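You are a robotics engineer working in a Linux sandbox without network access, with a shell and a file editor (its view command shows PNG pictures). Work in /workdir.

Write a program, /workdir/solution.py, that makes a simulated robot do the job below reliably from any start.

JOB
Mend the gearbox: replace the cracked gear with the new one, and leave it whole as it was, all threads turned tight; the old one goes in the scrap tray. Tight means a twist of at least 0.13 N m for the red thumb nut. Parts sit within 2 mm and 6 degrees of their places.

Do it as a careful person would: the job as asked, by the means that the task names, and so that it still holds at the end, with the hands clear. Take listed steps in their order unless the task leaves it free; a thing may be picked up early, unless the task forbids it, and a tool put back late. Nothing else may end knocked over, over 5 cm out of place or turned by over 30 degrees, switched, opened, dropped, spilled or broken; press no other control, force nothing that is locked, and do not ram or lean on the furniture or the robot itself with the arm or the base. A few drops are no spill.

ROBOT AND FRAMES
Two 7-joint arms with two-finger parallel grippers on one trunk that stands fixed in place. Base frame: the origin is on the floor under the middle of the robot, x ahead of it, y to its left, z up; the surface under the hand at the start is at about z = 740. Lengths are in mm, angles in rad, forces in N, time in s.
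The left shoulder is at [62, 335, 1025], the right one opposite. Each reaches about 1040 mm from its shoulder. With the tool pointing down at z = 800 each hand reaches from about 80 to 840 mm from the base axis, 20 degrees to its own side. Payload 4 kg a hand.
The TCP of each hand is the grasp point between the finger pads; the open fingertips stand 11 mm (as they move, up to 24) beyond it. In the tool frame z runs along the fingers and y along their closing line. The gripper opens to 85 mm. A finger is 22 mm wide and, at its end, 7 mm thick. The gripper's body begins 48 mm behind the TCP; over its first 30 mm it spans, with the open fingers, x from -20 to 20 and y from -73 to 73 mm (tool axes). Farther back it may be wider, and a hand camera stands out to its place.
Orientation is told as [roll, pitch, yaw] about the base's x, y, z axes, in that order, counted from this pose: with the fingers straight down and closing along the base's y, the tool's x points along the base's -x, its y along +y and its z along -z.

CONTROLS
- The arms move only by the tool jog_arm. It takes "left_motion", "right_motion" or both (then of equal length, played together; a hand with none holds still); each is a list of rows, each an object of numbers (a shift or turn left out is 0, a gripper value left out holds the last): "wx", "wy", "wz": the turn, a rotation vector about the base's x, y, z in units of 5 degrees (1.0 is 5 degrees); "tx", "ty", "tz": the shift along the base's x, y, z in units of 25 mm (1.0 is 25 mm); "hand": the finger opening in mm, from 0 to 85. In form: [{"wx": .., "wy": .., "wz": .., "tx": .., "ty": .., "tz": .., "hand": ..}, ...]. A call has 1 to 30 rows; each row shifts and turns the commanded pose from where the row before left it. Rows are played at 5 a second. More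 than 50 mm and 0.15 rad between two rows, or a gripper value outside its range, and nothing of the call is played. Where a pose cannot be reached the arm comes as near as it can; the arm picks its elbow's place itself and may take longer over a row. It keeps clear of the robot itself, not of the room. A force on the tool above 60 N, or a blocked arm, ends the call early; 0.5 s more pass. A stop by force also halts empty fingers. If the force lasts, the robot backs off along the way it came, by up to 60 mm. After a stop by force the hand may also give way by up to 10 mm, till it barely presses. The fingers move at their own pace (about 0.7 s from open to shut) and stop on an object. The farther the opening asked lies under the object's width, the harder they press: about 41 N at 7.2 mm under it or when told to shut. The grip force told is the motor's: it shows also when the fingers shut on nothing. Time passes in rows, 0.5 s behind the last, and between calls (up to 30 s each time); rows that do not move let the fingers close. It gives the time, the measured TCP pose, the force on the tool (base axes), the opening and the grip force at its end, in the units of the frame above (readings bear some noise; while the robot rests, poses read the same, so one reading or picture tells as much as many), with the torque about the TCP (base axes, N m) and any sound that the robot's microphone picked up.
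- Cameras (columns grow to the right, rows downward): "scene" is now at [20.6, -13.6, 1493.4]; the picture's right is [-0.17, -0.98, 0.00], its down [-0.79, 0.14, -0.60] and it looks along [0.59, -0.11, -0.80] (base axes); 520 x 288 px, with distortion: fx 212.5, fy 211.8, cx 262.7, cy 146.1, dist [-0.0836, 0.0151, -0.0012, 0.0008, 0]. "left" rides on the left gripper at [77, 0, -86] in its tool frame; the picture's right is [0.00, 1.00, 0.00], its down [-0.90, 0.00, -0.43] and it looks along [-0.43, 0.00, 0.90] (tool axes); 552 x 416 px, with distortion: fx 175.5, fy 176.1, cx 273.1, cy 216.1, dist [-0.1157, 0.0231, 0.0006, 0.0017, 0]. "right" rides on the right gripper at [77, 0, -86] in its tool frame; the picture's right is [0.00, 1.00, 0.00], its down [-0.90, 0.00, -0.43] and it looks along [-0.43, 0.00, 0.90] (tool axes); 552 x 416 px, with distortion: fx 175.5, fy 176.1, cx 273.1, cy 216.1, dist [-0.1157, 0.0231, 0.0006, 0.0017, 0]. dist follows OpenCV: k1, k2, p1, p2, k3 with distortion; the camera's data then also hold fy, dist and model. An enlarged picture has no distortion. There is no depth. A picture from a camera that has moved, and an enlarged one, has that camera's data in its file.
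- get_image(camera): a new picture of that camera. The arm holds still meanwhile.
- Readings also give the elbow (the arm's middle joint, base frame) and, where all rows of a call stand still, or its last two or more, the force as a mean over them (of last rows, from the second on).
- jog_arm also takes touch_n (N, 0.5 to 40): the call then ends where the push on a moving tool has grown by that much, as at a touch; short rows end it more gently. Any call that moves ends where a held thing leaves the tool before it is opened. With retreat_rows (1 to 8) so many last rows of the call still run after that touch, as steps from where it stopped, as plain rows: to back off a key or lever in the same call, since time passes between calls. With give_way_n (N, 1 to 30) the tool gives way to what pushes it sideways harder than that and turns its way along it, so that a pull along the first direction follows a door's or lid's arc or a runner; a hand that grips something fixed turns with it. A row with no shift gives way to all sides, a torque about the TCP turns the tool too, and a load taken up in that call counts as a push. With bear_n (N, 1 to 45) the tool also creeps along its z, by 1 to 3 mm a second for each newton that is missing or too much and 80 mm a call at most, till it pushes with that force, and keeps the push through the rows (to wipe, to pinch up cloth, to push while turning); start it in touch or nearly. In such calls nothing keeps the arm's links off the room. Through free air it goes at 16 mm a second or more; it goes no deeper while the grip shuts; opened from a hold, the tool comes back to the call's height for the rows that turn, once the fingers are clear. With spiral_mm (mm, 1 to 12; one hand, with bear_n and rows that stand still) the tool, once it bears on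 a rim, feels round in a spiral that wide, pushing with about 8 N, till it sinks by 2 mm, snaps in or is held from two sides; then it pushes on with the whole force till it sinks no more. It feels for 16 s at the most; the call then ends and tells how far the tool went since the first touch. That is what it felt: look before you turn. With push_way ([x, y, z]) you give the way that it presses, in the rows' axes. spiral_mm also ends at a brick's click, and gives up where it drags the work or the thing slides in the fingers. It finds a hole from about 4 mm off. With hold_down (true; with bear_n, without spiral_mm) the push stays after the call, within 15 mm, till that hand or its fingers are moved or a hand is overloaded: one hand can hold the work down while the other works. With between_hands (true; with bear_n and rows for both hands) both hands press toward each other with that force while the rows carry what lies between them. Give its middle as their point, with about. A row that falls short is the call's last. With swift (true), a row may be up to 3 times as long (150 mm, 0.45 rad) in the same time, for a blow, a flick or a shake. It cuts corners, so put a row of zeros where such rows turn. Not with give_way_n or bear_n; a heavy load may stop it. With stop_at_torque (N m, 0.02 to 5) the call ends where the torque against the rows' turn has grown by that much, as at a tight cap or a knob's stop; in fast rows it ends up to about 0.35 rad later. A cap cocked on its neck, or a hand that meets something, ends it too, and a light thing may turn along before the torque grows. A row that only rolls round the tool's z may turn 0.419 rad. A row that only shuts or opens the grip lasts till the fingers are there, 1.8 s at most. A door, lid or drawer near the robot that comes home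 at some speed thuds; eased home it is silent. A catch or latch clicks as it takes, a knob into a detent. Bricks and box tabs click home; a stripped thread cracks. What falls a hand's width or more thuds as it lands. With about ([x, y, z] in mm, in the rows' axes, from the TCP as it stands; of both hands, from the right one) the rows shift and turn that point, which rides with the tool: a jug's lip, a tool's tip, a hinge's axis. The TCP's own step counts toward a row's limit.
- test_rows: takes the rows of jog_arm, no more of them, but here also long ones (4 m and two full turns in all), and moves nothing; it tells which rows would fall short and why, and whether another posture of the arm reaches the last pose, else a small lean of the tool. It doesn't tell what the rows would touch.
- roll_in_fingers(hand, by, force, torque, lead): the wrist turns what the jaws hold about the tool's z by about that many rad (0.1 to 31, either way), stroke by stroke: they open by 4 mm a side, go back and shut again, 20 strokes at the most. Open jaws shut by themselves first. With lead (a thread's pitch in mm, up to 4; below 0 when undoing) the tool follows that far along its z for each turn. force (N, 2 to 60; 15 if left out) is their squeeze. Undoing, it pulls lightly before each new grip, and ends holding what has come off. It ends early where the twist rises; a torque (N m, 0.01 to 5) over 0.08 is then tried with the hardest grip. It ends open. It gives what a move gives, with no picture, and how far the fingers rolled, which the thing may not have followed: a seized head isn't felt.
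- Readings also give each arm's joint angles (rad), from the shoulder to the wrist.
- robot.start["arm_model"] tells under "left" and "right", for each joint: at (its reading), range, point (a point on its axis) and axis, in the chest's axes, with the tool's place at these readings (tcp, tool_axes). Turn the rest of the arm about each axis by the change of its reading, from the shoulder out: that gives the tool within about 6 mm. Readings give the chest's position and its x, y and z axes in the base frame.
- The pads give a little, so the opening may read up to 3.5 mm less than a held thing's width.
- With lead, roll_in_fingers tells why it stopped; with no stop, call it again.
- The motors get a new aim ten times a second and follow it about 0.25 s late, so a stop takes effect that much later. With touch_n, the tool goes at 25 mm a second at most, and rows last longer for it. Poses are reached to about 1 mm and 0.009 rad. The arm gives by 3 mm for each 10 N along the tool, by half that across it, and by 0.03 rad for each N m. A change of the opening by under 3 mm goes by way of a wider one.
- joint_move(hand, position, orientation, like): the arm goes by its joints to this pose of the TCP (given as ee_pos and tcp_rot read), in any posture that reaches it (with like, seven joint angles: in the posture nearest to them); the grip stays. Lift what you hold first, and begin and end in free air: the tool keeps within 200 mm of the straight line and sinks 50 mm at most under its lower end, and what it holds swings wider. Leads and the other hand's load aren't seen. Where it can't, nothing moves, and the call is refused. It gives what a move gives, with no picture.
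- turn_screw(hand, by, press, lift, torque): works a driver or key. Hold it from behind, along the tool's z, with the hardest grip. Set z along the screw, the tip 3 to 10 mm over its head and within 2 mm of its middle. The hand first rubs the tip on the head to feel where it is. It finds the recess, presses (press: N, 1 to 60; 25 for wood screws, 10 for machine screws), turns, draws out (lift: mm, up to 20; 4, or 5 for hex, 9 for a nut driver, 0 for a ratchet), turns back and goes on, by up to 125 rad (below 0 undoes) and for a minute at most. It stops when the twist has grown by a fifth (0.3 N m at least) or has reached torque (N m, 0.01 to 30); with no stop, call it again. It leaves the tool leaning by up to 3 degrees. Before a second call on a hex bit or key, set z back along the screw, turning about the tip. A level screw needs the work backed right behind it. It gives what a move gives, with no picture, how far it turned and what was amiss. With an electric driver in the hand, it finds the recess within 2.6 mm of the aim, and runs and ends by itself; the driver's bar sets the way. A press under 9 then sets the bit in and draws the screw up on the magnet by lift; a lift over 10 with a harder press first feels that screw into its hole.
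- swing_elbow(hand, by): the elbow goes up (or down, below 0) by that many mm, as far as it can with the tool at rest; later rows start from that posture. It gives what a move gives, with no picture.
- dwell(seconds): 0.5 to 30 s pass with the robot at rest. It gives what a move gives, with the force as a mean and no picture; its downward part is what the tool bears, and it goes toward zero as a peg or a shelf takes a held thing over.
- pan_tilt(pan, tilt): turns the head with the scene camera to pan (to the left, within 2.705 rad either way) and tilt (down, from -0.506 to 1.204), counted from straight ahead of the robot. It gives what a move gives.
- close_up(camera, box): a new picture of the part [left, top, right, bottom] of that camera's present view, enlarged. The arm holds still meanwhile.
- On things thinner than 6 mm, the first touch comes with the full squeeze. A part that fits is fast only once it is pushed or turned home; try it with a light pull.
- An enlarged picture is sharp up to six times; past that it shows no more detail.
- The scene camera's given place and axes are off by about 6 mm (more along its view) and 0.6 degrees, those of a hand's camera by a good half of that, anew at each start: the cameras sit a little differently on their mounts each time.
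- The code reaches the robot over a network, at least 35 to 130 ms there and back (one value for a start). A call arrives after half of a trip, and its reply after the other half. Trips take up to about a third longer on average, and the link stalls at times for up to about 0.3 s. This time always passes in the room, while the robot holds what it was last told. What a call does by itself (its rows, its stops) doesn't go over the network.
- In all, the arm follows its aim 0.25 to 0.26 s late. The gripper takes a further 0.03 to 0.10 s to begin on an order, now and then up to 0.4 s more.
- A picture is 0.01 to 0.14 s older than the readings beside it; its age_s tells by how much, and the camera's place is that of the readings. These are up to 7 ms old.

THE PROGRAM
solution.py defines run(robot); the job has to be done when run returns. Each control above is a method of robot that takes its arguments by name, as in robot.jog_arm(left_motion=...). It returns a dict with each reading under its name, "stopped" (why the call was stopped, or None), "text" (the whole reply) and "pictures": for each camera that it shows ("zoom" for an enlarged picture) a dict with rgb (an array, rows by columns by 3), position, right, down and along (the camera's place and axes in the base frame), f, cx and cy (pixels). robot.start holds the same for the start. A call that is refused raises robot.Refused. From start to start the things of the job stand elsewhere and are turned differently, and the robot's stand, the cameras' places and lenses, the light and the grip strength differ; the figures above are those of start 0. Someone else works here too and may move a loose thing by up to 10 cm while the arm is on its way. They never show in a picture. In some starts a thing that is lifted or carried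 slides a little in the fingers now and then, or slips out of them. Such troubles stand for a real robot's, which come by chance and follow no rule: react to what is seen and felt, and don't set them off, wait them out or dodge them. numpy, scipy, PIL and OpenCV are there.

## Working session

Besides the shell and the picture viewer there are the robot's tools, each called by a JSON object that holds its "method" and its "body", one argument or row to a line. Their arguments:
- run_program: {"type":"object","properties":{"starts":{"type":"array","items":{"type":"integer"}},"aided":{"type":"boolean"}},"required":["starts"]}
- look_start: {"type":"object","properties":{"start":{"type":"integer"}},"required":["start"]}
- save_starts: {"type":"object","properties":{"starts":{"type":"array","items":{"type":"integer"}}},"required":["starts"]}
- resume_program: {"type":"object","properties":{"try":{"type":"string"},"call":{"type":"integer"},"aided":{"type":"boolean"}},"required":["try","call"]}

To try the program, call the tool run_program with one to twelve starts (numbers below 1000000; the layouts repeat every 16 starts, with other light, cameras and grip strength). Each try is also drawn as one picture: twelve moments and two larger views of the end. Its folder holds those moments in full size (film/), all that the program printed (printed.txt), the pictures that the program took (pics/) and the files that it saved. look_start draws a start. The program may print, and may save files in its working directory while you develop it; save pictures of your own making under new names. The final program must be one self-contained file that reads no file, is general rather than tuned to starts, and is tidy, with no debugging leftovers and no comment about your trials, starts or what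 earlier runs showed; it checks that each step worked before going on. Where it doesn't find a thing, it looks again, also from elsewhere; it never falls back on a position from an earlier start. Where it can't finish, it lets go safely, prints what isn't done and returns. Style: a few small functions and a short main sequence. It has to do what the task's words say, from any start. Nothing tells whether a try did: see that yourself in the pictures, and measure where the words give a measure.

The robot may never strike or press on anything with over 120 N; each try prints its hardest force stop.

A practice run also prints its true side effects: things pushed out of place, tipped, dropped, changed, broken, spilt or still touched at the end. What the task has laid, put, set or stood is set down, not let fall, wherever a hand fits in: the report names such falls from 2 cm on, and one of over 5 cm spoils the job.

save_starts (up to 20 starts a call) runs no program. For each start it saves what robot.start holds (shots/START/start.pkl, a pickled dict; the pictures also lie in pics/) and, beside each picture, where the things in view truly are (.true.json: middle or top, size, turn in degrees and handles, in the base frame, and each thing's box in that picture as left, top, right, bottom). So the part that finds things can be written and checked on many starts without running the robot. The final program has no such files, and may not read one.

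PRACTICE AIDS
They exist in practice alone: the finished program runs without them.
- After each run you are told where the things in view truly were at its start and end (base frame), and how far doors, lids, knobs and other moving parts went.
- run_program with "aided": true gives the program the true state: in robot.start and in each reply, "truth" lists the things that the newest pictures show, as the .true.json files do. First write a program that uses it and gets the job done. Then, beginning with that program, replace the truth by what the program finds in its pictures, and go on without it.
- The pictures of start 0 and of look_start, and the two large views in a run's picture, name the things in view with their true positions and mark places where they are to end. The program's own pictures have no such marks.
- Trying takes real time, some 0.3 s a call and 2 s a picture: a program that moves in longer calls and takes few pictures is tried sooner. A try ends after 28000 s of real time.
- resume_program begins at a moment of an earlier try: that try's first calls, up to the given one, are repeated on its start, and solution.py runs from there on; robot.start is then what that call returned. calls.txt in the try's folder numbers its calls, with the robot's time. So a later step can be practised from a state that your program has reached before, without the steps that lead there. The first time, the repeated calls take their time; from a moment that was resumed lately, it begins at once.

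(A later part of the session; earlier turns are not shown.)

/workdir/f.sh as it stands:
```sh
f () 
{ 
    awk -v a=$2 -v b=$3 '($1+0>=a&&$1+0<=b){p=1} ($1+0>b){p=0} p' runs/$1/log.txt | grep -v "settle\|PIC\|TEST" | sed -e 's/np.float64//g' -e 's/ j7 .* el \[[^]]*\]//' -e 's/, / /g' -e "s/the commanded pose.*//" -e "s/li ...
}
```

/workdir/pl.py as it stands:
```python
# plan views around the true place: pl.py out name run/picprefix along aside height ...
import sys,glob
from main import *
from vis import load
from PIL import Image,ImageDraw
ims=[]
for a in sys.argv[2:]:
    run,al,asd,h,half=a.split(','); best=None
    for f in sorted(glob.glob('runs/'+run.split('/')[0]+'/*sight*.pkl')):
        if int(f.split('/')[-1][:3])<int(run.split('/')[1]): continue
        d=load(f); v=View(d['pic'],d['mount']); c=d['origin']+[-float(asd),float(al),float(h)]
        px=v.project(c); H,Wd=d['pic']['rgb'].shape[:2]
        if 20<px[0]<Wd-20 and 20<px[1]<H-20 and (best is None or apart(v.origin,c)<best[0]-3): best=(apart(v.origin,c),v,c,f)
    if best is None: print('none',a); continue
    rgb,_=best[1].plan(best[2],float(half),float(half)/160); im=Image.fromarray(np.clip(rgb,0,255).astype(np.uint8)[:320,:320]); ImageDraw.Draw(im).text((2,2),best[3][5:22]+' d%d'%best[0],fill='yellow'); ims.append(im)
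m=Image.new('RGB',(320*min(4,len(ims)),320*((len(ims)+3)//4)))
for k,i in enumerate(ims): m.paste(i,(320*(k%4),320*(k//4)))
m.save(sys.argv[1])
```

```bash
cd /workdir && . ./f.sh; grep -n "does not catch" runs/023_start11/log.txt runs/023_start14/log.txt | cut -d: -f1,2 | tr '\n' ' '; echo; grep "start_thread" runs/023_start14/log.txt | grep -v settle | sed -e 's/ j7 .* el \[[^]]*\]//' -e 's/, / /g' -e 's/_att>put_on:thumb>screw_on>//' -e "s/the commanded pose.*//" -e "s/lies on the row.*//" | cut -c1-140 | sed -n '8,26p;$p'; tail -5 runs/023_start11/log.txt | cut -c1-150; python3 pl.py m1.png 023_start7/19,47,161,4,150 023_start4/15,-40,148,13,50 023_start14/56,215,73,12,20 023_start14/53,-6,196,12,20
```

```text
runs/023_start11/log.txt:852 runs/023_start11/log.txt:894 runs/023_start11/log.txt:923 runs/023_start11/log.txt:956 runs/023_start11/log.txt:989 runs/023_start11/log.txt:1043 runs/023_start11/log.txt:1076 runs/023_start11/log.txt:1106 runs/023_start11/log.txt:1116 runs/023_start14/log.txt:923 runs/023_start14/log.txt:959 runs/023_start14/log.txt:990 runs/023_start14/log.txt:1026 
726 start_thread>tug 1285.5 [434.0 -161.9 862.2] [0.0 0.0 0.555] F [0.89 0.58 -5.0] Mz -0.02 w 19.3 39.5 
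727 start_thread>tug 1286.4 [434.0 -161.9 862.2] [0.0 0.0 0.555] F [-1.9 -0.9 2.7] Mz 0.02 w 19.3 40.0 
779 start_thread>carry>rise>go 1454.9 [334.2 150.8 808.7] [0.0 0.003 1.566] F [-0.05 -0.1 -0.25] Mz -0.01 w 0.0 32.2 
804 start_thread>carry>rise>go 1494.8 [361.4 155.4 808.9] [0.0 0.0 1.573] F [0.1 0.1 -1.1] Mz -0.01 w 18.9 40.2 
805 start_thread>carry>follow 1498.2 [434.2 40.6 881.8] [0.0 0.0 2.943] F [0.3 0.7 -0.2] Mz -0.04 w 18.9 39.7 
811 start_thread>lower>go 1505.3 [434.4 42.7 861.8] [0.002 0.0 2.951] F [0.0 -0.5 -0.1] Mz 0.06 w 18.9 39.8 ["stopped in row 7 (right hand):
812 start_thread 1509.5 [434.2 42.5 857.2] [0.002 0.005 0.551] F [-1.4 -2.1 5.2] Mz 0.03 w 18.9 39.6 
813 start_thread>tug 1510.8 [434.1 42.6 858.5] [0.002 0.005 0.551] F [-0.19 -0.37 0.09] Mz -0.01 w 18.9 39.9 
814 start_thread>tug>go 1512.2 [434.4 43.2 866.8] [0.002 0.004 0.551] F [0.1 0.9 -0.1] Mz -0.01 w 18.9 40.0 
818 start_thread>lower>go 1519.4 [434.3 41.2 857.2] [-0.003 -0.002 2.948] F [0.9 2.4 1.5] Mz 0.01 w 19.3 39.8 
837 start_thread>carry>rise>go 1554.2 [334.7 150.7 809.2] [0.005 0.003 1.571] F [1.3 0.8 -1.1] Mz -0.01 w 19.6 40.6 
838 start_thread>carry>follow 1557.4 [434.2 40.1 883.7] [0.003 0.002 2.948] F [0.2 0.6 -0.1] Mz 0.0 w 19.6 39.3 
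844 start_thread>lower>go 1564.3 [434.2 42.5 862.1] [0.0 0.002 2.957] F [0.3 0.1 1.1] Mz 0.0 w 19.6 39.5 ["stopped in row 6 (right hand): to
845 start_thread 1568.5 [434.5 41.8 857.3] [-0.004 -0.003 0.555] F [-1.0 0.5 6.2] Mz 0.03 w 19.6 40.4 
846 start_thread>tug 1569.8 [434.4 42.1 858.4] [-0.004 -0.002 0.555] F [-0.57 -0.14 -0.02] Mz -0.01 w 19.6 40.3 
847 start_thread>tug>go 1571.2 [434.5 42.0 866.3] [-0.002 -0.002 0.555] F [0.2 -0.1 0.5] Mz 0.0 w 19.6 39.9 
850 start_thread>lower>go 1577.4 [433.0 42.2 857.8] [0.0 0.0 2.946] F [0.0 1.5 0.6] Mz -0.03 w 18.8 39.8 
872 start_thread>carry>rise>go 1615.0 [333.4 149.5 808.7] [0.002 -0.005 1.574] F [1.0 0.6 -0.4] Mz 0.02 w 19.8 39.8 
873 start_thread>carry>follow 1618.3 [434.2 40.7 880.5] [0.002 -0.003 2.951] F [-1.1 0.1 -0.9] Mz -0.01 w 19.8 39.7 
968 start_thread>tug 1780.0 [434.0 41.8 862.2] [0.003 0.0 0.558] F [-1.4 -1.7 5.4] Mz 0.01 w 19.2 40.1 
PRINT   put on thumb nut
PRINT   put on thumb nut
985 free_hand>grip 1677.2 [292.9, -75.8, 888.8] [0.002, 0.007, 2.953] F [-0.12, -0.24, -0.16] Mz -0.02 w 48.7 0.0 j7 -0.937 el [136, -225, 1427] 
986 go 1680.4 [431.5, -69.6, 1059.0] [0.002, -0.005, 1.569] F [-0.3, 0.4, 0.2] Mz -0.03 w 48.7 0.0 j7 -1.984 el [150, -204, 1414] 
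cpu 58.453536098
```

View /workdir/m1.png

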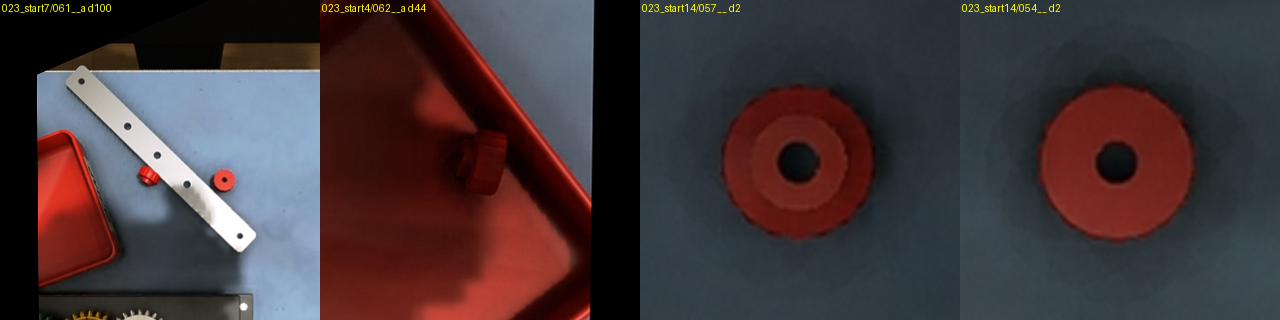

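```bash
cd /workdir && wc -l main.py && sed -n 1,450p main.py
```

```text
900 main.py
"""Mend the gearbox: strip it, scrap the cracked gear, fit the new one and build it up again.

The right arm does the work and its hand camera does the seeing. Lengths are in mm, angles in rad.
A part's place is the middle of its underside. The hand's yaw is 0 with its fingers closing along y;
its lean turns it about that closing line, with the wrist going away from the camera.
"""
from collections import namedtuple
from dataclasses import dataclass
from itertools import permutations

import cv2
import numpy as np
from scipy.optimize import least_squares
from scipy.spatial import cKDTree
from scipy.spatial.transform import Rotation

UP = np.array([0.0, 0.0, 1.0])

# The robot.
SHOULDER = np.array([62.0, -335.0, 1025.0])
WRIST, FINGERTIP, CAMERA = 309.0, 24.3, 77.0    # from the TCP
FOLDED_ARM = 256.0                              # the wrist comes no nearer to the shoulder
ELBOW_UP = [0.2, 0.2, 0.0, 1.5, 0.0, 1.45, -1.8]
ACROSS = np.pi / 2                              # the yaw at which the fingers close along x
LEFT_REST = np.array([380.0, 420.0, 1120.0])
# The fingers, their links, the gripper, the wrist and the camera, as boxes that reach back to the arm:
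# the middle and half the size along x, half the size along the closing line, and the front end.
HAND_BOXES = np.array([[0, 13, 9, -24], [0, 17, 30, 14], [0, 22, 54, 32], [0, 44, 34, 76], [-72, 32, 18, 62]])

# The bench, and heights over it.
BENCH = np.array([450.0, -100.0, 740.0])
LOOKOUTS = [(430, -70, 1060), (430, -270, 1060), (430, 110, 1060)]
OTHER_LOOKOUTS = [(540, -100, 1090), (340, -100, 1060), (360, -220, 1060), (520, -300, 1090)]
SHAFT_TOP, BAR_TOP, TRAY_FLOOR = 88.0, 90.7, 4.0
TRAVEL = 150.0                                  # of the empty hand
OVER_GEARBOX, OVER_PARTS = 114.0, 42.0          # of a carried part

# The gearbox: along its bar from the middle, aside from that toward the robot, and up from the bench.
STUD = 102.0
SHAFTS = np.array([-42.6, -4.4, 33.8])
DECK = np.array([116.0, 36.0, 35.0])            # the top corner of the plate, which stands on legs
# The outlines of what stays on it, as (along, length, breadth, height): the deck, the white gear, the posts.
FIXTURES = [(0, 236, 77, 29), (0, 236, 77, 36), (SHAFTS[2], 55, 55, 45),
            *((along, 12, 12, height) for along in (-STUD, *SHAFTS, STUD) for height in (60, 90))]

# The thumb nuts.
LOW_YAW, STROKE = 0.55, 2.4
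THREAD = 34.0                   # a nut that is home has turned in at least this far
TIGHT = 0.28                    # N m

HUES = {'red': (0, 18), 'yellow': (42, 25), 'green': (130, 35)}

Blob = namedtuple('Blob', 'centre length breadth angle')


class Mishap(Exception):
    """A step did not work."""


@dataclass(eq=False)
class Part:
    name: str
    colour: str
    length: float
    breadth: float
    rim: float                  # height of its outline as seen from above
    height: float
    width: float = 0.0          # between the fingers
    reach: float = 0.0          # height at which the fingertips end
    along: float = 0.0          # its seat, along the bar
    level: float = 0.0          # its seat, over the bench
    worn: bool = False
    seated: bool = True         # it is to be felt for on its seat first
    place: np.ndarray = None    # where it was last seen, put or lost
    angle: float = ACROSS       # of its length; of its bore if it is toppled
    toppled: bool = False

    @property
    def small(self):
        return self.length < 25

    @property
    def opening(self):
        return self.width + 14


def heading(angle):
    return np.array([np.cos(angle), np.sin(angle), 0.0])


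def at_height(point, z):
    return np.array([point[0], point[1], z])


def apart(a, b):
    """Distance as seen from above."""
    return np.linalg.norm(a[:2] - b[:2])


def attitude(yaw, lean=0.0):
    return Rotation.from_euler('ZY', [yaw, lean])


def outline(length, breadth, angle=0.0):
    """Points round a level shape. The small things of the job are round and the large ones square."""
    points = np.array([heading(turn) for turn in np.arange(72) * np.pi / 36])
    if length > 100:
        points /= np.abs(points).max(1, keepdims=True)
    return attitude(angle).apply(points * [length / 2, breadth / 2, 0])


# ---------------------------------------------------------------- seeing

def colour_mask(rgb, colour):
    rgb = np.maximum(rgb, 0) + 3
    hue, saturation, value = cv2.split(cv2.cvtColor(rgb, cv2.COLOR_RGB2HSV))
    if colour in HUES:
        middle, spread = HUES[colour]
        return (np.abs((hue - middle + 180) % 360 - 180) < spread) & (saturation > 0.33)
    blueness = np.uint8(100 * np.clip(np.log(rgb[..., 2] / rgb[..., 0]) + 0.3, 0, 1)) * (value > 25)
    mat = blueness > cv2.threshold(blueness[blueness > 0], 0, 1, cv2.THRESH_OTSU)[0]
    return mat if colour == 'mat' else ~mat & (saturation < 0.33)


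def morph(mask, operation, size):
    disc = cv2.getStructuringElement(cv2.MORPH_ELLIPSE, (size, size))
    return cv2.morphologyEx(mask.astype(np.uint8), operation, disc)


def contours(mask):
    return cv2.findContours(mask, cv2.RETR_EXTERNAL, cv2.CHAIN_APPROX_NONE)[0]


def solid(mask, grain):
    """The mask without its cracks, holes and specks."""
    mask = morph(mask, cv2.MORPH_CLOSE, grain)
    return morph(cv2.drawContours(mask, contours(mask), -1, 1, cv2.FILLED), cv2.MORPH_OPEN, grain)


def ring(radius):
    """The brightness slopes around a dark disc."""
    offsets = np.mgrid[-17:18, -17:18].transpose(1, 2, 0)
    distance = np.linalg.norm(offsets, axis=2, keepdims=True) + 1e-6
    weight = np.exp(-(distance - radius) ** 2 / 2)
    return (offsets / distance * weight / weight.sum()).astype(np.float32)


class View:
    """A picture and its camera, corrected by the shift and turn of the camera on its mount."""

    def __init__(self, picture, mount):
        self.picture = picture
        axes = np.column_stack([picture['right'], picture['down'], picture['along']])
        self.origin = picture['position'] + axes @ mount[:3]
        self.axes = axes @ Rotation.from_rotvec(mount[3:]).as_matrix()

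    def project(self, points):
        lens = self.picture
        local = (points - self.origin) @ self.axes
        flat = local[..., :2] / np.maximum(local[..., 2:], 1)
        if 'dist' in lens:
            square = (flat ** 2).sum(-1, keepdims=True)
            flat = flat * (1 + lens['dist'][0] * square + lens['dist'][1] * square ** 2)
        return flat * [lens['f'], lens.get('fy', lens['f'])] + [lens['cx'], lens['cy']]

    def colours(self, points):
        pixels = self.project(points).astype(np.float32)
        return cv2.remap(self.picture['rgb'].astype(np.float32), pixels, None, cv2.INTER_CUBIC)

    def around(self, centre, radius):
        """The colours on a level circle."""
        return self.colours(centre + radius * outline(2, 2)[None])

    def plan(self, centre, half, step):
        """The colours on a level square around centre, and the points that they belong to."""
        ticks = np.arange(-half, half, step)
        points = np.dstack(np.meshgrid(ticks, ticks, 0.0, indexing='ij')) + centre
        return self.colours(points), points

    def blobs(self, colour, centre, half, step, grain=0):
        """The patches of one colour on that square; with a grain, as solid shapes."""
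        rgb, points = self.plan(centre, half, step)
        mask = morph(colour_mask(rgb, colour), cv2.MORPH_OPEN, 3)
        mask = solid(mask, grain) if grain else mask
        found = []
        for edge in cv2.findContours(mask, cv2.RETR_LIST, cv2.CHAIN_APPROX_NONE)[0]:
            edge = edge[:, 0, ::-1].astype(np.float32) * np.float32(step)
            if cv2.contourArea(edge, oriented=True) > 20:
                moments, (_, sides, degrees) = cv2.moments(edge), cv2.minAreaRect(edge)
                middle = points[0, 0] + np.array([moments['m10'], moments['m01'], 0]) / moments['m00']
                angle = np.radians(degrees + 90 * (sides[1] > sides[0]))
                found.append(Blob(middle, max(sides) + step, min(sides) + step, angle))
        return found

    def lifted(self, blob, length):
        """A thing of that length that looks too large lies nearer to the camera, on top of something."""
        centre = self.origin + (blob.centre - self.origin) * length / blob.length
        return blob._replace(centre=centre - 4 * UP) if centre[2] > blob.centre[2] + 9 else blob

    def circles(self, centre, half, radius, tint=(1, 1, 1)):
        """The middles of the dark discs of about that radius on that square, the clearest first."""
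        step = radius / 12
        rgb, points = self.plan(centre, half + 19 * step, step)
        slope = np.dstack(np.gradient(cv2.GaussianBlur(rgb @ np.float32(tint), (0, 0), 1)))
        slope /= cv2.dilate(np.linalg.norm(slope, axis=2), np.ones((7, 7)))[..., None] + 1
        score = np.max([cv2.matchTemplate(slope, ring(size), cv2.TM_CCORR) for size in (10, 11, 12, 13, 14.3)], 0)
        peaks = (score == cv2.dilate(score, np.ones((25, 25)))) & (score > 0.42)
        found = []
        for i, j in sorted(np.argwhere(peaks[2:-2, 2:-2]), key=lambda peak: -score[tuple(peak + 2)]):
            weight = np.maximum(score[i:i + 5, j:j + 5, None] - 0.85 * score[i + 2, j + 2], 0)
            found.append((points[i + 17:i + 22, j + 17:j + 22] * weight).sum((0, 1)) / weight.sum())
        return found


def spot_gearbox(view):
    """Two red nuts with the green and the yellow gear between them: their middle and direction."""
    def centres(colour, height, least, most):
        blobs = view.blobs(colour, BENCH + height * UP, 480, 1.5)
        return [blob.centre for blob in blobs if least < blob.length < most]

    gears = [centres('green', 63, 10, 75), centres('yellow', 53, 15, 75)]
    for first, second in permutations(centres('red', 98, 12, 42), 2):
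        middle, axis = (first + second) / 2, (second - first) / apart(first, second)
        if abs(apart(first, second) - 2 * STUD) < 20 and all(
                any(apart(gear, middle + along * axis) < 35 for gear in seen) for seen, along in zip(gears, SHAFTS)):
            return middle, axis
    return None


def shaft_holes(view, middle, axis):
    """The bar's three inner holes, in the order of the axis."""
    span = SHAFTS[2] - SHAFTS[0]
    for first, second, third in permutations(view.circles(middle, 66, 3.45)[:12], 3):
        if apart(first + third, 2 * second) < 3 and apart((third - first) / span, axis) < 0.25:
            return np.array([first, second, third])
    return None


def solve_mount(sightings, middle, axis):
    """The camera's error on its mount and the middle hole, from the holes' pixels in several pictures."""
    def misses(guess):
        mount, holes = guess[:6], guess[6:9] + np.outer([-1, 0, 1], guess[9:])
        offsets = [(View(picture, mount).project(holes) - pixels).ravel() for picture, pixels in sightings]
        return np.concatenate(offsets + [mount[:3] / 10, mount[3:] / 0.02])

    guess = np.concatenate([np.zeros(6), middle, axis * (SHAFTS[1] - SHAFTS[0])])
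    best = least_squares(misses, guess, loss='soft_l1', f_scale=0.5, x_scale='jac')
    if len(sightings) < 5 or np.median(np.abs(best.fun)) > 1:
        raise Mishap('the views of the bar do not agree')
    return best.x[:6], best.x[6:9]


def spot_bar(view, middle):
    """The loose bar, by its row of five holes."""
    holes, found = np.array(view.circles(middle, 160, 3.45)[:16]), []
    for first, last in permutations(holes, 2):
        centre, span, angle = (first + last) / 2, apart(first, last), np.arctan2(*(last - first)[1::-1])
        along, aside, _ = attitude(-angle).apply(holes - centre).T * 2 * STUD / span
        miss = np.median([np.hypot(along - shaft, 5 * aside).min() for shaft in SHAFTS])
        if miss < 8 and -5 < span - 2 * STUD < 45:
            found.append((miss + span / 10, Blob(centre, span, 0, angle)))
    return view.lifted(min(found, key=lambda fit: fit[0])[1], 2 * STUD) if found else None


def spot_gears(view, gear, top):
    """What looks like that gear, flat or askew on top of something. A worn one has a dark ring inside its teeth."""
    def worn(centre):
        groove, face = (np.median(view.around(centre, radius).max(2)) for radius in (21, 19))
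        return groove < 0.8 * face

    blobs = [view.lifted(blob, gear.length) for blob in view.blobs(gear.colour, top, 90, 0.6, grain=9)
             if -5 < blob.length - gear.length < 16 and blob.breadth > 0.75 * blob.length]
    return [blob for blob in blobs if blob.centre[2] > top[2] + 1 or worn(blob.centre) == gear.worn]


def spot_shapes(view, part, top):
    """What has the part's colour and size; a small part may lie on its side."""
    def misfit(blob):
        return np.abs(np.subtract(shapes, (blob.breadth, blob.length))).max(1).min()

    shapes = [(part.breadth, part.length)] + part.small * [sorted((part.breadth, part.height))]
    blobs = view.blobs(part.colour, top, part.length / 2 + 60, 0.3 if part.small else 0.6, grain=9)
    return [blob for blob in blobs if misfit(blob) < 2 + 0.08 * part.length + 0.25 * apart(blob.centre, top)]


def spot_bores(view, nut, top):
    """Nuts by their bores, which show even against the red of the tray."""
    def in_nut(centre):
        bore, face = view.around(centre, 1), view.around(centre, 6)
        return colour_mask(face, nut.colour).all() and bore.max(2).mean() < 0.5 * face.max(2).min()

    return [Blob(centre, nut.length, nut.breadth, 0.0) for centre in view.circles(top, 70, 2.7) if in_nut(centre)]


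# ---------------------------------------------------------------- moving

def row(shift=(0, 0, 0), turn=(0, 0, 0)):
    values = [*np.divide(shift, 25), *np.degrees(turn) / 5]
    return {key: float(value) for key, value in zip(('tx', 'ty', 'tz', 'wx', 'wy', 'wz'), values) if value}


def spin(angle, step=0.25):
    """Rows that turn the hand about the vertical, so slowly that the elbow need not swing out to help."""
    count = int(np.ceil(abs(angle) / step))
    return [row(turn=angle / count * UP) for _ in range(count)]


def tcp_for(part, place, yaw, lean=0.0):
    """Where the TCP is while the hand holds a part that rests at that place."""
    height = (1.2 if part.toppled else part.reach) + 11 * abs(np.sin(lean))
    fingertip = place + height * UP - 5 * np.sin(lean) * heading(yaw)
    return fingertip + FINGERTIP * attitude(yaw, lean).apply(UP)


def crowding(obstacles, part, place, yaw, lean=0.0):
    """A cost for how deeply the obstacles would reach into the hand as it opens round the part."""
    x, y, z = attitude(yaw, lean).apply(obstacles - tcp_for(part, place, yaw, lean), inverse=True).T[..., None]
    middle, half_x, half_y, front = HAND_BOXES.T
    depth = np.min([half_x - np.abs(x - middle), half_y + part.opening / 2 - np.abs(y), z - front], 0)
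    return 60 * depth.max(0, initial=0).sum()


class Hand:
    """The right hand and its camera. Every move checks that the hand's load is still in it."""

    def __init__(self, robot):
        self.robot, self.reading = robot, robot.start
        self.mount = np.zeros(6)
        self.load = None
        self.first_pose = self.position, self.rotation

    @property
    def position(self):
        return np.array(self.reading['right_ee_pos'])

    @property
    def rotation(self):
        return Rotation.from_euler('xyz', self.reading['right_tcp_rot'])

    @property
    def yaw(self):
        """Counted on past half a turn, as the wrist is wound."""
        yaw, wound = self.rotation.as_euler('ZYX')[0], self.reading['right_joint angles'][6] + np.pi
        return yaw + 2 * np.pi * round((wound - yaw) / (2 * np.pi))

    @property
    def lean(self):
        return self.rotation.as_euler('ZYX')[1]

    def holds(self, part):
        widths = np.array([part.width, part.height if part.toppled else part.width])
        return np.abs(widths - self.reading['right_grip_width']).min() < 3

    def play(self, rows, **options):
        """Runs the rows and tells whether something stopped them."""
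        for first in range(0, len(rows), 30):
            self.reading = self.robot.jog_arm(right_motion=rows[first:first + 30], **options)
            if self.load and not self.holds(self.load):
                part, self.load = self.load, None
                part.place = at_height(self.position, part.place[2])
                raise Mishap(f'the {part.name} slipped out of the fingers')
            if self.reading['stopped']:
                return True
        return False

    def turns_to(self, yaw, lean):
        """The angle to spin by first, and the turn that is left after that."""
        swing = yaw - self.yaw if abs(yaw - self.yaw) > 0.1 else 0.0
        return swing, (attitude(yaw, lean) * (attitude(swing) * self.rotation).inv()).as_rotvec()

    def go(self, position, yaw=None, lean=None, step=40, **options):
        """Spins to that yaw, then goes straight to that position. Tells whether something stopped it."""
        swing, turn = self.turns_to(self.yaw if yaw is None else yaw, self.lean if lean is None else lean)
        shift = position - self.position
        count = int(max(np.linalg.norm(shift) / step, np.linalg.norm(turn) / 0.12)) + 1
        rows = spin(swing, 0.25 if abs(self.lean) < 0.02 else 0.12) + [row(shift / count, turn / count)] * count
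        return self.play(rows + [{}], **options)

    def follow(self, positions, yaw):
        """Spins to that yaw, then goes through those positions."""
        rows = spin(self.turns_to(yaw, 0.0)[0])
        for shift in np.diff([self.position, *positions], axis=0):
            count = int(np.linalg.norm(shift) / 45) + 1
            rows += [row(shift / count)] * count
        self.play(rows + [{}])

    def can_go(self, positions, yaw, lean):
        swing, turn = self.turns_to(yaw, lean)
        first, *others = np.diff([self.position, *positions], axis=0)
        rows = spin(swing) + [row(first, turn)] + [row(shift) for shift in others]
        return 'every row is in reach' in self.robot.test_rows(right_motion=rows)['text']

    def settle(self, position, yaw, lean=0.0):
        """Goes there and works off what the arm falls short by."""
        self.go(position, yaw, lean)
        for _ in range(4):
            if np.linalg.norm(position - self.position) < 0.5:
                return
            self.play([row(np.clip(0.7 * (position - self.position), -3, 3)), {}])
        if np.linalg.norm(position - self.position) > 2:
            raise Mishap('the hand does not get to its place')

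    def lower(self, position, step=5, **pose):
        """Feels its way down to that position. Gives the height at which it touched something, over it."""
        touched = self.go(position, step=step, touch_n=4, **pose)
        return max(self.position[2] - position[2], 0.01) if touched else 0.0

    def tug(self, rows):
        """Runs the rows, then tells by a light pull whether the gripped thing is fast."""
        self.play(rows + [row(4 * UP), {}, {}])
        force = self.reading.get('right_mean force', self.reading['right_contact_force'])
        fast = force[2] < -2 or self.go(self.position + 8 * UP, step=3, touch_n=8)
        if fast:
            self.play([row(-4 * UP)])
        return fast

    def grip(self, opening):
        self.load = None
        self.play([{'hand': float(opening)}, {}, {}])

    def look(self, centre, half):
        """An enlarged picture of the level square around centre."""
        first_position, first_rotation = self.first_pose
        edge = centre + half * outline(2, 2)
        as_at_first = first_position + (first_rotation * self.rotation.inv()).apply(edge - self.position)
        whole = self.robot.start['pictures']['right']
        pixels = View(whole, self.mount).project(as_at_first)
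        box = np.clip([pixels.min(0) - 3, pixels.max(0) + 3], 0, whole['rgb'].shape[1::-1])
        reply = self.robot.close_up(camera='right', box=box.astype(int).ravel().tolist())
        return View(reply['pictures']['zoom'], self.mount)

    def survey(self, lookouts):
        """Wide pictures of the bench from high up."""
        views = []
        for lookout in lookouts:
            self.go(np.array(lookout), ACROSS, 0.0)
            views.append(View(self.robot.get_image(camera='right')['pictures']['right'], self.mount))
        return views


def take_up_posture(hand):
    """Puts the left hand aside and gives the right arm a raised elbow and an unwound wrist."""
    shift = LEFT_REST - hand.reading['left_ee_pos']
    count = int(np.linalg.norm(shift) / 40) + 1
    hand.robot.jog_arm(left_motion=[row(shift[2] / 4 * UP)] * 4 + [row(at_height(shift, 0) / count)] * count)
    hand.reading = hand.robot.swing_elbow(hand='right', by=60)
    middle = np.array([440.0, -240.0, 1090.0])
    hand.go(middle)
    hand.reading = hand.robot.joint_move(hand='right', position=middle.tolist(), orientation=[0, 0, ACROSS],
                                         like=ELBOW_UP)
```

```bash
cd /workdir && sed -n 450,900p main.py
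```

```text
                                         like=ELBOW_UP)


# ---------------------------------------------------------------- the job

class Job:
    """The parts, what is known of the bench, and the steps of the repair."""

    def __init__(self, robot):
        self.hand = Hand(robot)
        self.nuts = [Part('thumb nut', 'red', 20, 20, 12, 12, 18.7, 2.5, along, 90) for along in (-STUD, STUD)]
        self.bar = Part('bar', 'grey', 226, 24, 8, 8, 24, 1.2, 0, 82)
        self.sleeve = Part('sleeve', 'yellow', 12, 12, 19, 19, 12, 3.2, SHAFTS[1], 63)
        self.green = Part('green gear', 'green', 55, 55, 8, 27, 20, 10.2, SHAFTS[0], 55)
        self.cracked = Part('cracked gear', 'yellow', 55, 55, 8, 18, 27, 9.2, SHAFTS[1], 45, worn=True)
        self.new = Part('new gear', 'yellow', 55, 55, 8, 18, 27, 9.2, SHAFTS[1], 45, seated=False)
        self.tray = Part('scrap tray', 'red', 120, 120, 28, 28, seated=False)
        self.parts = [*self.nuts, self.bar, self.sleeve, self.green, self.cracked, self.new, self.tray]
        self.origin, self.yaw = BENCH, ACROSS   # the gearbox's middle on the bench, and its direction
        self.taken = self.backdrop = None       # where the mat is not free, and where tall things stand on it
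        self.walls = None                       # the near sides of these
        self.tilt = 0.0                         # the lean at which the hand's load is to be set down

    def seat(self, part):
        return self.origin + part.along * heading(self.yaw) + part.level * UP

    def local(self, points):
        """Along, aside and up, in the gearbox's axes."""
        return attitude(-self.yaw).apply(points - self.origin).T

    def over(self, point):
        return at_height(point, self.origin[2] + TRAVEL)

    def rise(self, level=TRAVEL):
        """Lifts the hand to that height over the bench; from the edge of the deck it first draws away."""
        hand = self.hand
        along, aside, height = self.local(hand.position - FINGERTIP * hand.rotation.apply(UP))
        overlap = DECK[1] + max(hand.load.breadth / 2 + 4 if hand.load else 0, 16) - abs(aside)
        if overlap > 0 and height < DECK[2] - 5 and abs(along) < DECK[0]:
            away = np.sign(aside) * overlap * heading(self.yaw + ACROSS)
            hand.go(hand.position + away + 2 * UP, step=5, touch_n=4)
        if hand.position[2] < self.origin[2] + level - 3:
            hand.go(at_height(hand.position, self.origin[2] + level), step=15)
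        if abs(hand.lean) > 0.1 and not hand.load:
            hand.go(hand.position, lean=0.0)

    def carry(self, part, goal, yaw, lean=0.0):
        """Takes the held part to over the goal, as low as it can go, so that it would not fall far."""
        def level(point):
            along, aside, _ = self.local(point + outline(part.length, part.breadth, yaw))
            gap = np.hypot(np.maximum(np.abs(along) - STUD, 0), aside).min()
            return np.interp(gap, [38, 75], [OVER_GEARBOX, OVER_PARTS]) + part.reach + FINGERTIP

        hand = self.hand
        if max(abs(lean), abs(hand.lean), abs(yaw - hand.yaw) * (part is self.bar)) > 0.1:
            self.rise()
            hand.go(self.over(goal), yaw, lean)
        else:
            self.rise(level(hand.position))
            path = np.linspace(hand.position, goal, int(apart(hand.position, goal) / 30) + 2)[1:]
            hand.follow([at_height(point, self.origin[2] + level(point)) for point in path], yaw)

    def attempt(self, step, *parts):
        """Does a step; after a mishap it frees the hand and begins the step anew."""
        for tries_left in range(9, -1, -1):
            try:
                return step(*parts)
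            except Mishap as mishap:
                print(mishap)
                self.free_hand()
                if not tries_left:
                    raise

    def free_hand(self):
        """Puts down whatever the hand holds, at worst right where it is, and lifts the hand clear."""
        hand = self.hand
        for tries_left in range(3, -1, -1):
            try:
                if hand.load and tries_left:
                    self.park(hand.load)
                elif hand.load:
                    hand.load.place = at_height(hand.position, self.origin[2])
                    hand.lower(hand.load.place)
            except Mishap as mishap:
                print(mishap)
        hand.grip(np.clip(hand.reading['right_grip_width'] + 8, 26, 85))
        self.rise()

    # Finding things

    def find_gearbox(self):
        views = self.hand.survey(LOOKOUTS)
        found = next(filter(None, map(spot_gearbox, views)), None)
        if not found:
            found = next(filter(None, map(spot_gearbox, self.hand.survey(OTHER_LOOKOUTS))), None)
        if not found:
            raise Mishap('the gearbox is not in sight')
        middle, axis = found
        hole = self.calibrate(at_height(middle + SHAFTS[1] * axis, BENCH[2] + BAR_TOP), axis)
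        self.origin, self.yaw = hole - SHAFTS[1] * axis - BAR_TOP * UP, np.arctan2(axis[1], axis[0])
        first, second = (self.nut_top(nut) for nut in self.nuts)
        if abs(apart(first, second) - 2 * STUD) > 2:
            raise Mishap('the nuts are not where the bar puts them')
        self.origin = at_height((first + second) / 2, self.origin[2])
        self.yaw = np.arctan2(*(second - first)[1::-1])
        self.map_bench([View(view.picture, self.hand.mount) for view in views])

    def calibrate(self, middle, axis):
        """Looks at the bar's holes from all round, to learn how the camera sits. Gives the middle hole."""
        sightings = []
        for yaw, lean, aside, distance in ((ACROSS, 0, 50, 170), (ACROSS, 0, 70, 85), (ACROSS, 0.4, 40, 80),
                                           (ACROSS, -0.4, 40, 80), (ACROSS, 0, 10, 70), (0.5, 0, 70, 75),
                                           (0.5, 0, 40, 150), (2.8, 0, 40, 150), (2.8, 0, 60, 70)):
            self.hand.go(middle + attitude(yaw, lean).apply([aside, 0, distance]), yaw, lean)
            view = self.hand.look(middle, 58 if sightings else 75)
            holes = shaft_holes(view, middle, axis)
            if holes is not None:
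                sightings.append((view.picture, view.project(holes)))
                middle = holes[1] if len(sightings) == 1 else middle
        self.hand.mount, hole = solve_mount(sightings, middle, axis)
        return hole

    def nut_top(self, nut):
        top = self.seat(nut) + nut.height * UP
        self.hand.go(self.over(top + 60 * heading(ACROSS)), ACROSS, 0.0)
        circles = self.hand.look(top, 25).circles(top, 10, 9.8, tint=(-1, 1, 0))
        if not circles:
            raise Mishap('a thumb nut is not on its stud')
        return circles[0]

    def map_bench(self, views):
        """Notes where the mat is free, what stands behind it and to its right, and where the loose things lie."""
        plans = [view.plan(self.origin, 520, 4) for view in views]
        points = plans[0][1].reshape(-1, 3)
        mat = np.any([morph(colour_mask(rgb, 'mat'), cv2.MORPH_OPEN, 3) for rgb, _ in plans], 0)
        border, taken = morph(mat, cv2.MORPH_GRADIENT, 3).ravel(), morph(~mat, cv2.MORPH_OPEN, 3).ravel() > 0
        self.taken = cKDTree(points[taken])
        for part in self.parts:
            part.place, part.angle = self.seat(part), self.yaw
        for part in (self.new, self.tray):
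            for blob in self.candidates(part, views)[:1]:
                part.place, part.angle = blob.centre - part.rim * UP, blob.angle
                taken &= np.abs(attitude(-part.angle).apply(points - part.place)).max(1) > part.length / 2 + 25
        along, aside, _ = self.local(points)
        tall = taken & ((aside < -52) | (along < -390))
        self.taken, self.backdrop = cKDTree(points[taken]), cKDTree(points[tall])
        self.walls = np.vstack([points[tall & (border > 0)][::2] + height * UP for height in (30, 120, 220)])

    def candidates(self, part, views):
        """What the wide views show on the mat that is something like that part, the likeliest first."""
        around = (0.7 * part.length + 12) * outline(2, 2) - part.rim * UP
        blobs = [blob for view in views for blob in view.blobs(part.colour, self.origin + part.rim * UP, 500, 1.2)
                 if 0.7 * part.length - 4 < blob.length < 1.2 * part.length + 16
                 and blob.breadth < 1.2 * part.breadth + 16
                 and np.mean(self.taken.query(blob.centre + around)[0] > 3) > 0.4]
        blobs.sort(key=lambda blob: abs(blob.breadth - part.breadth) + apart(blob.centre, part.place) / 60)
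        found = []
        for blob in blobs:
            if all(apart(blob.centre, other.centre) > 20 for other in found):
                found.append(blob)
        return found[:4]

    def guesses(self, part):
        """Where to look for a part: where it was, where wide views show its like, on the deck and in the tray."""
        yield part.place
        yield from (blob.centre for blob in self.candidates(part, self.hand.survey(LOOKOUTS)))
        yield from (self.origin + along * heading(self.yaw) for along in (-80, 0, 80))
        yield self.tray.place
        yield from (blob.centre for blob in self.candidates(part, self.hand.survey(OTHER_LOOKOUTS)))

    def locate(self, part):
        if not any(self.close_in(part, guess) for guess in self.guesses(part)) and not self.peek(part):
            part.seated = True
            raise Mishap(f'the {part.name} is not in sight')

    def close_in(self, part, guess):
        """Brings the camera straight over the part, if that lies near the guess, and notes how it lies."""
        for _ in range(4):
            if self.backdrop.query(at_height(guess + CAMERA * heading(ACROSS), self.origin[2]))[0] < 40:
                return False
            on_deck = part.small and np.all(np.abs(self.local(guess))[:2] < DECK[:2])
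            top = at_height(guess, self.origin[2] + on_deck * DECK[2] + part.rim)
            blob = self.sight(part, top)
            if blob is None:
                return False
            guess = blob.centre - part.rim * UP
            if apart(guess, top) < 8:
                part.place, part.toppled = guess, part.small and blob.length > 1.3 * blob.breadth
                part.angle = blob.angle + ACROSS * (part.toppled and part.height < part.breadth)
                return True
        return False

    def sight(self, part, top):
        """What is like the part and nearest to that point in a close view, but is not known as another part."""
        if part is self.bar:
            self.hand.go(self.over(top + 45 * heading(ACROSS)) + 40 * UP, ACROSS, 0.0)
            return spot_bar(self.hand.look(top, 160), top)
        self.hand.go(self.over(top + CAMERA * heading(ACROSS)), ACROSS, 0.0)
        view = self.hand.look(top, part.length / 2 + 60)
        blobs = (spot_gears if part in (self.green, self.cracked, self.new) else spot_shapes)(view, part, top)
        blobs += spot_bores(view, part, top) if part in self.nuts else []
        twins = [other for other in self.parts if other is not part and other.colour == part.colour]
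        blobs = [blob for blob in blobs if all(apart(blob.centre, twin.place) > 6 for twin in twins)]
        return min(blobs, key=lambda blob: apart(blob.centre, top), default=None)

    def peek(self, part):
        """Looks in under the deck from the front, and notes the part's place if it is there."""
        front, axis = heading(self.yaw + ACROSS), heading(self.yaw)
        edge = self.origin + DECK[1] * front + 7 * UP
        lookout = edge + 110 * front + 52 * axis + 65 * UP
        self.hand.go(self.over(lookout), self.yaw, 0.0)
        self.hand.lower(lookout)
        blobs = [blob for centre in (edge - 48 * axis, edge + 48 * axis)
                 for blob in self.hand.look(centre, 70).blobs(part.colour, centre, 70, 0.4, grain=9)
                 if abs((blob.centre - edge) @ front) < 24 and 0.7 * part.length < blob.length < part.length + 24]
        self.rise()
        if blobs:
            part.place = max(blobs, key=lambda blob: blob.length * blob.breadth).centre - 7 * UP
            part.toppled, part.angle = part.small, self.yaw + ACROSS
        return bool(blobs)

    # Planning

    def obstacles(self, part):
        """Points on everything that the hand must keep off while it handles that part."""
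        fixtures = [self.origin + along * heading(self.yaw) + height * UP + outline(length, breadth, self.yaw)
                    for along, length, breadth, height in FIXTURES]
        others = [other for other in self.parts if other is not part]
        rims = [other.place + other.rim * UP + outline(other.length, other.breadth, other.angle) for other in others]
        hubs = [other.place + other.height * UP + outline(other.width, other.width) for other in others]
        return np.vstack([self.walls, *fixtures, *rims, *hubs])

    def way_in(self, part, place, yaw, lean):
        """The TCP's way to the part: down from above, and for the last bit along the fingers."""
        tcp = tcp_for(part, place, yaw, lean)
        near = tcp + 35 * attitude(yaw, lean).apply(UP)
        return self.over(near), near, tcp

    def choose(self, part, options):
        """Of the (cost, place, yaw, lean), the best that leaves the hand room and that the arm can reach."""
        def total(option):
            cost, place, yaw, lean = option
            wrist = tcp_for(part, place, yaw, lean) + WRIST * attitude(yaw, lean).apply(UP)
            stretch = np.linalg.norm(wrist - SHOULDER)
            strain = 20 * max(FOLDED_ARM - stretch, 0) + abs(lean) * max(stretch - 600, 0) + 10 * abs(yaw - ACROSS)
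            return cost + strain + crowding(obstacles, part, place, yaw, lean)

        obstacles = self.obstacles(part)
        for _, *pose in sorted(options, key=total)[:150]:
            if self.hand.can_go(self.way_in(part, *pose), *pose[1:]):
                return pose
        raise Mishap(f'the arm finds no way with the {part.name}')

    def grips(self, part, place):
        """The ways to hold the part there. A toppled one is best taken from the side and leaning back."""
        def cost(yaw, lean):
            skew = abs(np.sin(yaw - part.angle)) + abs(np.sin(2 * (yaw - part.angle)))
            return 150 * skew + 200 * abs(lean + 0.42) if part.toppled else 200 * abs(lean)

        yaws = part.angle + np.arange(-2 * np.pi, 2 * np.pi, np.pi if part is self.bar else np.pi / 16)
        leans = np.arange(-8, 20) * 0.06
        return [(cost(yaw, lean), place, yaw, lean) for yaw in yaws if -0.05 < yaw < 3.6 for lean in leans]

    def free_spots(self, part):
        """Places on the mat with room for the part, at the least cost if near its seat and well clear of all else."""
        spots = self.origin + np.mgrid[-240:-89:10, -360:360:15, 0:1].reshape(3, -1).T
        spots = spots[np.hypot(*(spots - SHOULDER).T[:2]) > 345]
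        edges = spots[:, None] + outline(part.length, part.breadth, self.yaw)
        others = [at_height(other.place, self.origin[2]) + scale * outline(other.length, other.breadth, other.angle)
                  for other in self.parts if other is not part or part.toppled for scale in (1, 0.67, 0.33)]
        wide, room = (tree.query(edges)[0].min(1) for tree in (self.taken, cKDTree(np.vstack(others))))
        costs = 0.3 * np.linalg.norm(spots - self.seat(part), axis=1) - np.minimum(wide, 100) - 4 * np.minimum(room, 32)
        obstacles, free = self.obstacles(part), np.minimum(wide, room) > 15
        return [(cost + crowding(obstacles, part, spot, self.yaw), spot) for cost, spot in zip(costs[free], spots[free])]

    # Handling

    def rake(self, bar):
        """Where the deck leaves a finger no room behind the bar, draws the bar out with the shut fingers on top."""
        along, aside, height = self.local(bar.place + outline(bar.length, bar.breadth, bar.angle))
        if height[0] < 1 and np.any((np.abs(along) < DECK[0]) & (np.abs(aside) < DECK[1] + 24)):
            hand, away = self.hand, np.sign(aside.mean()) * heading(self.yaw + ACROSS)
            spot = bar.place + max(DECK[1] + 18 - abs(aside.mean()), 0) * away
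            hand.grip(0)
            hand.go(self.over(spot), self.yaw - ACROSS, 0.0)
            hand.lower(spot + FINGERTIP * UP)
            hand.play([row(4 * away)] * 10, bear_n=8)
            self.rise()
            raise Mishap('the bar lay too near the deck')

    def grasp(self, part):
        """Grips the part on its seat or wherever it lies. Tells whether the grip is square."""
        hand, place, yaw, lean = self.hand, self.seat(part), self.yaw, 0.0
        if not part.seated:
            self.locate(part)
            if part is self.bar:
                self.rake(part)
            place, yaw, lean = self.choose(part, self.grips(part, part.place))
        above, near, tcp = self.way_in(part, place, yaw, lean)
        hand.grip(part.opening)
        if hand.go(above, yaw, lean, **({} if part.seated else {'touch_n': 6})) or hand.lower(near, yaw=yaw, lean=lean):
            raise Mishap(f'the way to the {part.name} is blocked')
        short = hand.lower(tcp, yaw=yaw, lean=lean)
        hand.settle(tcp + (short > 1) * (short + 1.5) * (near - tcp) / (near - tcp)[2], yaw, lean)
        hand.grip(0)
        if not hand.holds(part):
            part.seated = False
            raise Mishap(f'the fingers missed the {part.name}')
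        if part.seated and part in self.nuts:
            self.unscrew(part)
        hand.load, self.tilt = part, lean + ACROSS * (part.toppled and lean < -0.33)
        return not (lean or part.toppled or short > 1 or place[2] > self.origin[2] + 1)

    def take(self, part):
        if not self.grasp(part):
            raise Mishap(f'the {part.name} needs a fresh grip')

    def set_down(self, part, place, yaw, lean):
        hand, tcp = self.hand, tcp_for(part, place, yaw, lean)
        self.carry(part, tcp, yaw, lean)
        if hand.lower(tcp + 12 * UP, yaw=yaw, lean=lean):
            self.taken = cKDTree(np.vstack([self.taken.data, place]))
            raise Mishap(f'something is in the way of the {part.name}')
        hand.lower(tcp - 6 * UP, step=3, yaw=yaw, lean=lean)
        hand.grip(part.opening)
        part.place, part.angle, part.seated = place, yaw, False
        self.rise()

    def park(self, part):
        """Sets the held part down on a free spot, upright if the grip allows."""
        yaws = [self.yaw] if part is self.bar else np.arange(0.6, 3, 0.3) if self.tilt else [self.hand.yaw]
        options = [(cost, spot, yaw, self.tilt) for cost, spot in self.free_spots(part) for yaw in yaws]
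        self.set_down(part, *self.choose(part, options))

    def slide_on(self, part):
        """Lowers the held part onto its seat, feeling for the shaft and rocking it till its teeth mesh."""
        hand, tcp = self.hand, tcp_for(part, self.seat(part), self.yaw)
        rock = 0.015 if part is self.bar else 0.3
        self.carry(part, tcp, self.yaw)
        hand.settle(tcp + (SHAFT_TOP - part.level + (20 if part is self.bar else 12)) * UP, self.yaw)
        for angle in (rock, -2 * rock, 2 * rock, -2 * rock, rock, None):
            hand.lower(at_height(hand.position, tcp[2] - 7), step=3)
            gap = hand.position[2] - tcp[2]
            if -5 < gap < 1.5:
                return
            if angle is None or gap < 0:
                break
            if gap > SHAFT_TOP - part.level - 3:
                hand.play([{}] * 3, bear_n=6, spiral_mm=3)
            else:
                hand.play(spin(angle, 0.03), bear_n=4)
        raise Mishap(f'the {part.name} does not go down to its seat')

    def regrip(self, nut, yaw, turned):
        """Opens, swings round to that yaw, and gives the rows that grip the nut, undone that far, squarely."""
        hand = self.hand
        hand.play([{'hand': 29.0}] + spin(yaw - hand.yaw))
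        tcp = tcp_for(nut, self.seat(nut), yaw) + turned / (2 * np.pi) * UP
        level = (attitude(hand.yaw) * hand.rotation.inv()).as_rotvec()
        return [row(0.5 * (tcp - hand.position), 0.3 * level), {'hand': 0.0}]

    def unscrew(self, nut):
        """Turns the nut up, stroke by stroke, till it follows a light pull."""
        for stroke in range(24):
            fast = self.hand.tug(self.regrip(nut, LOW_YAW, min(stroke, 15) * STROKE) + spin(STROKE))
            if not self.hand.holds(nut):
                break
            if not fast:
                return
        raise Mishap('the thumb nut does not come off')

    def start_thread(self, nut):
        """Turns the held nut on the tip of its stud till the thread has caught."""
        hand, tcp = self.hand, tcp_for(nut, self.seat(nut), self.yaw)
        self.carry(nut, tcp, LOW_YAW + STROKE)
        for _ in range(3):
            hand.settle(tcp + 16 * UP, LOW_YAW + STROKE)
            if not 2 < hand.lower(tcp, step=3) < 9:
                break
            hand.play(spin(-STROKE), bear_n=5)
            if hand.tug([]):
                hand.load = None
                return
        raise Mishap('the thumb nut does not catch its thread')

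    def screw_on(self, nut):
        """Runs the nut down in strokes, then rolls it till it has stood the full twist twice in a row."""
        hand, turned, stands = self.hand, STROKE, 0
        self.start_thread(nut)
        for _ in range(22):
            if turned < THREAD:
                rows = self.regrip(nut, LOW_YAW + STROKE, THREAD + 3 - turned)
                hand.play(rows + spin(-STROKE) + [{}], stop_at_torque=TIGHT)
                turned += (LOW_YAW + STROKE - hand.yaw) * hand.holds(nut)
        if turned < THREAD:
            raise Mishap('the thumb nut does not run down its thread')
        for _ in range(16):
            hand.play(self.regrip(nut, 2.0, 0))
            if not hand.holds(nut):
                break
            hand.reading = hand.robot.roll_in_fingers(hand='right', by=2.0, lead=1.0, force=30, torque=TIGHT)
            stands = stands + 1 if 'rose to the torque asked for' in hand.reading['text'] else 0
            if stands == 3 or stands == 2 and hand.reading['fingers rolled'] < 0.3:
                return
        raise Mishap('the thumb nut does not get tight')

    # Steps

    def take_off(self, part):
        self.grasp(part)
        self.park(part)

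    def scrap(self, gear):
        self.locate(self.tray)
        self.take(gear)
        self.set_down(gear, *self.choose(gear, self.grips(gear, self.tray.place + TRAY_FLOOR * UP)))
        self.locate(self.tray)
        self.close_in(gear, self.tray.place)
        if apart(gear.place, self.tray.place) > 42:
            raise Mishap(f'the {gear.name} is not in the tray')

    def put_on(self, part):
        self.take(part)
        part.seated = True
        if part in self.nuts:
            self.screw_on(part)
        else:
            self.slide_on(part)
        self.hand.grip(part.opening)
        part.place, part.angle = self.seat(part), self.yaw
        self.rise()


def run(robot):
    job = Job(robot)
    steps = [(job.find_gearbox,)]
    steps += [(job.take_off, part) for part in (*job.nuts, job.bar, job.sleeve, job.green)]
    steps += [(job.scrap, job.cracked)]
    steps += [(job.put_on, part) for part in (job.new, job.green, job.sleeve, job.bar, *job.nuts)]
    try:
        take_up_posture(job.hand)
        while steps:
            job.attempt(*steps[0])
            steps.pop(0)
        print('The gearbox is mended and the cracked gear lies in the scrap tray.')
    except (Mishap, robot.Refused) as reason:
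        print(f'Stopped: {reason}. Not done:')
        for step, *parts in steps:
            print(' ', step.__name__.replace('_', ' '), *(part.name for part in parts))
        job.free_hand()
    job.hand.go(np.array(LOOKOUTS[0]), ACROSS, 0.0)
```

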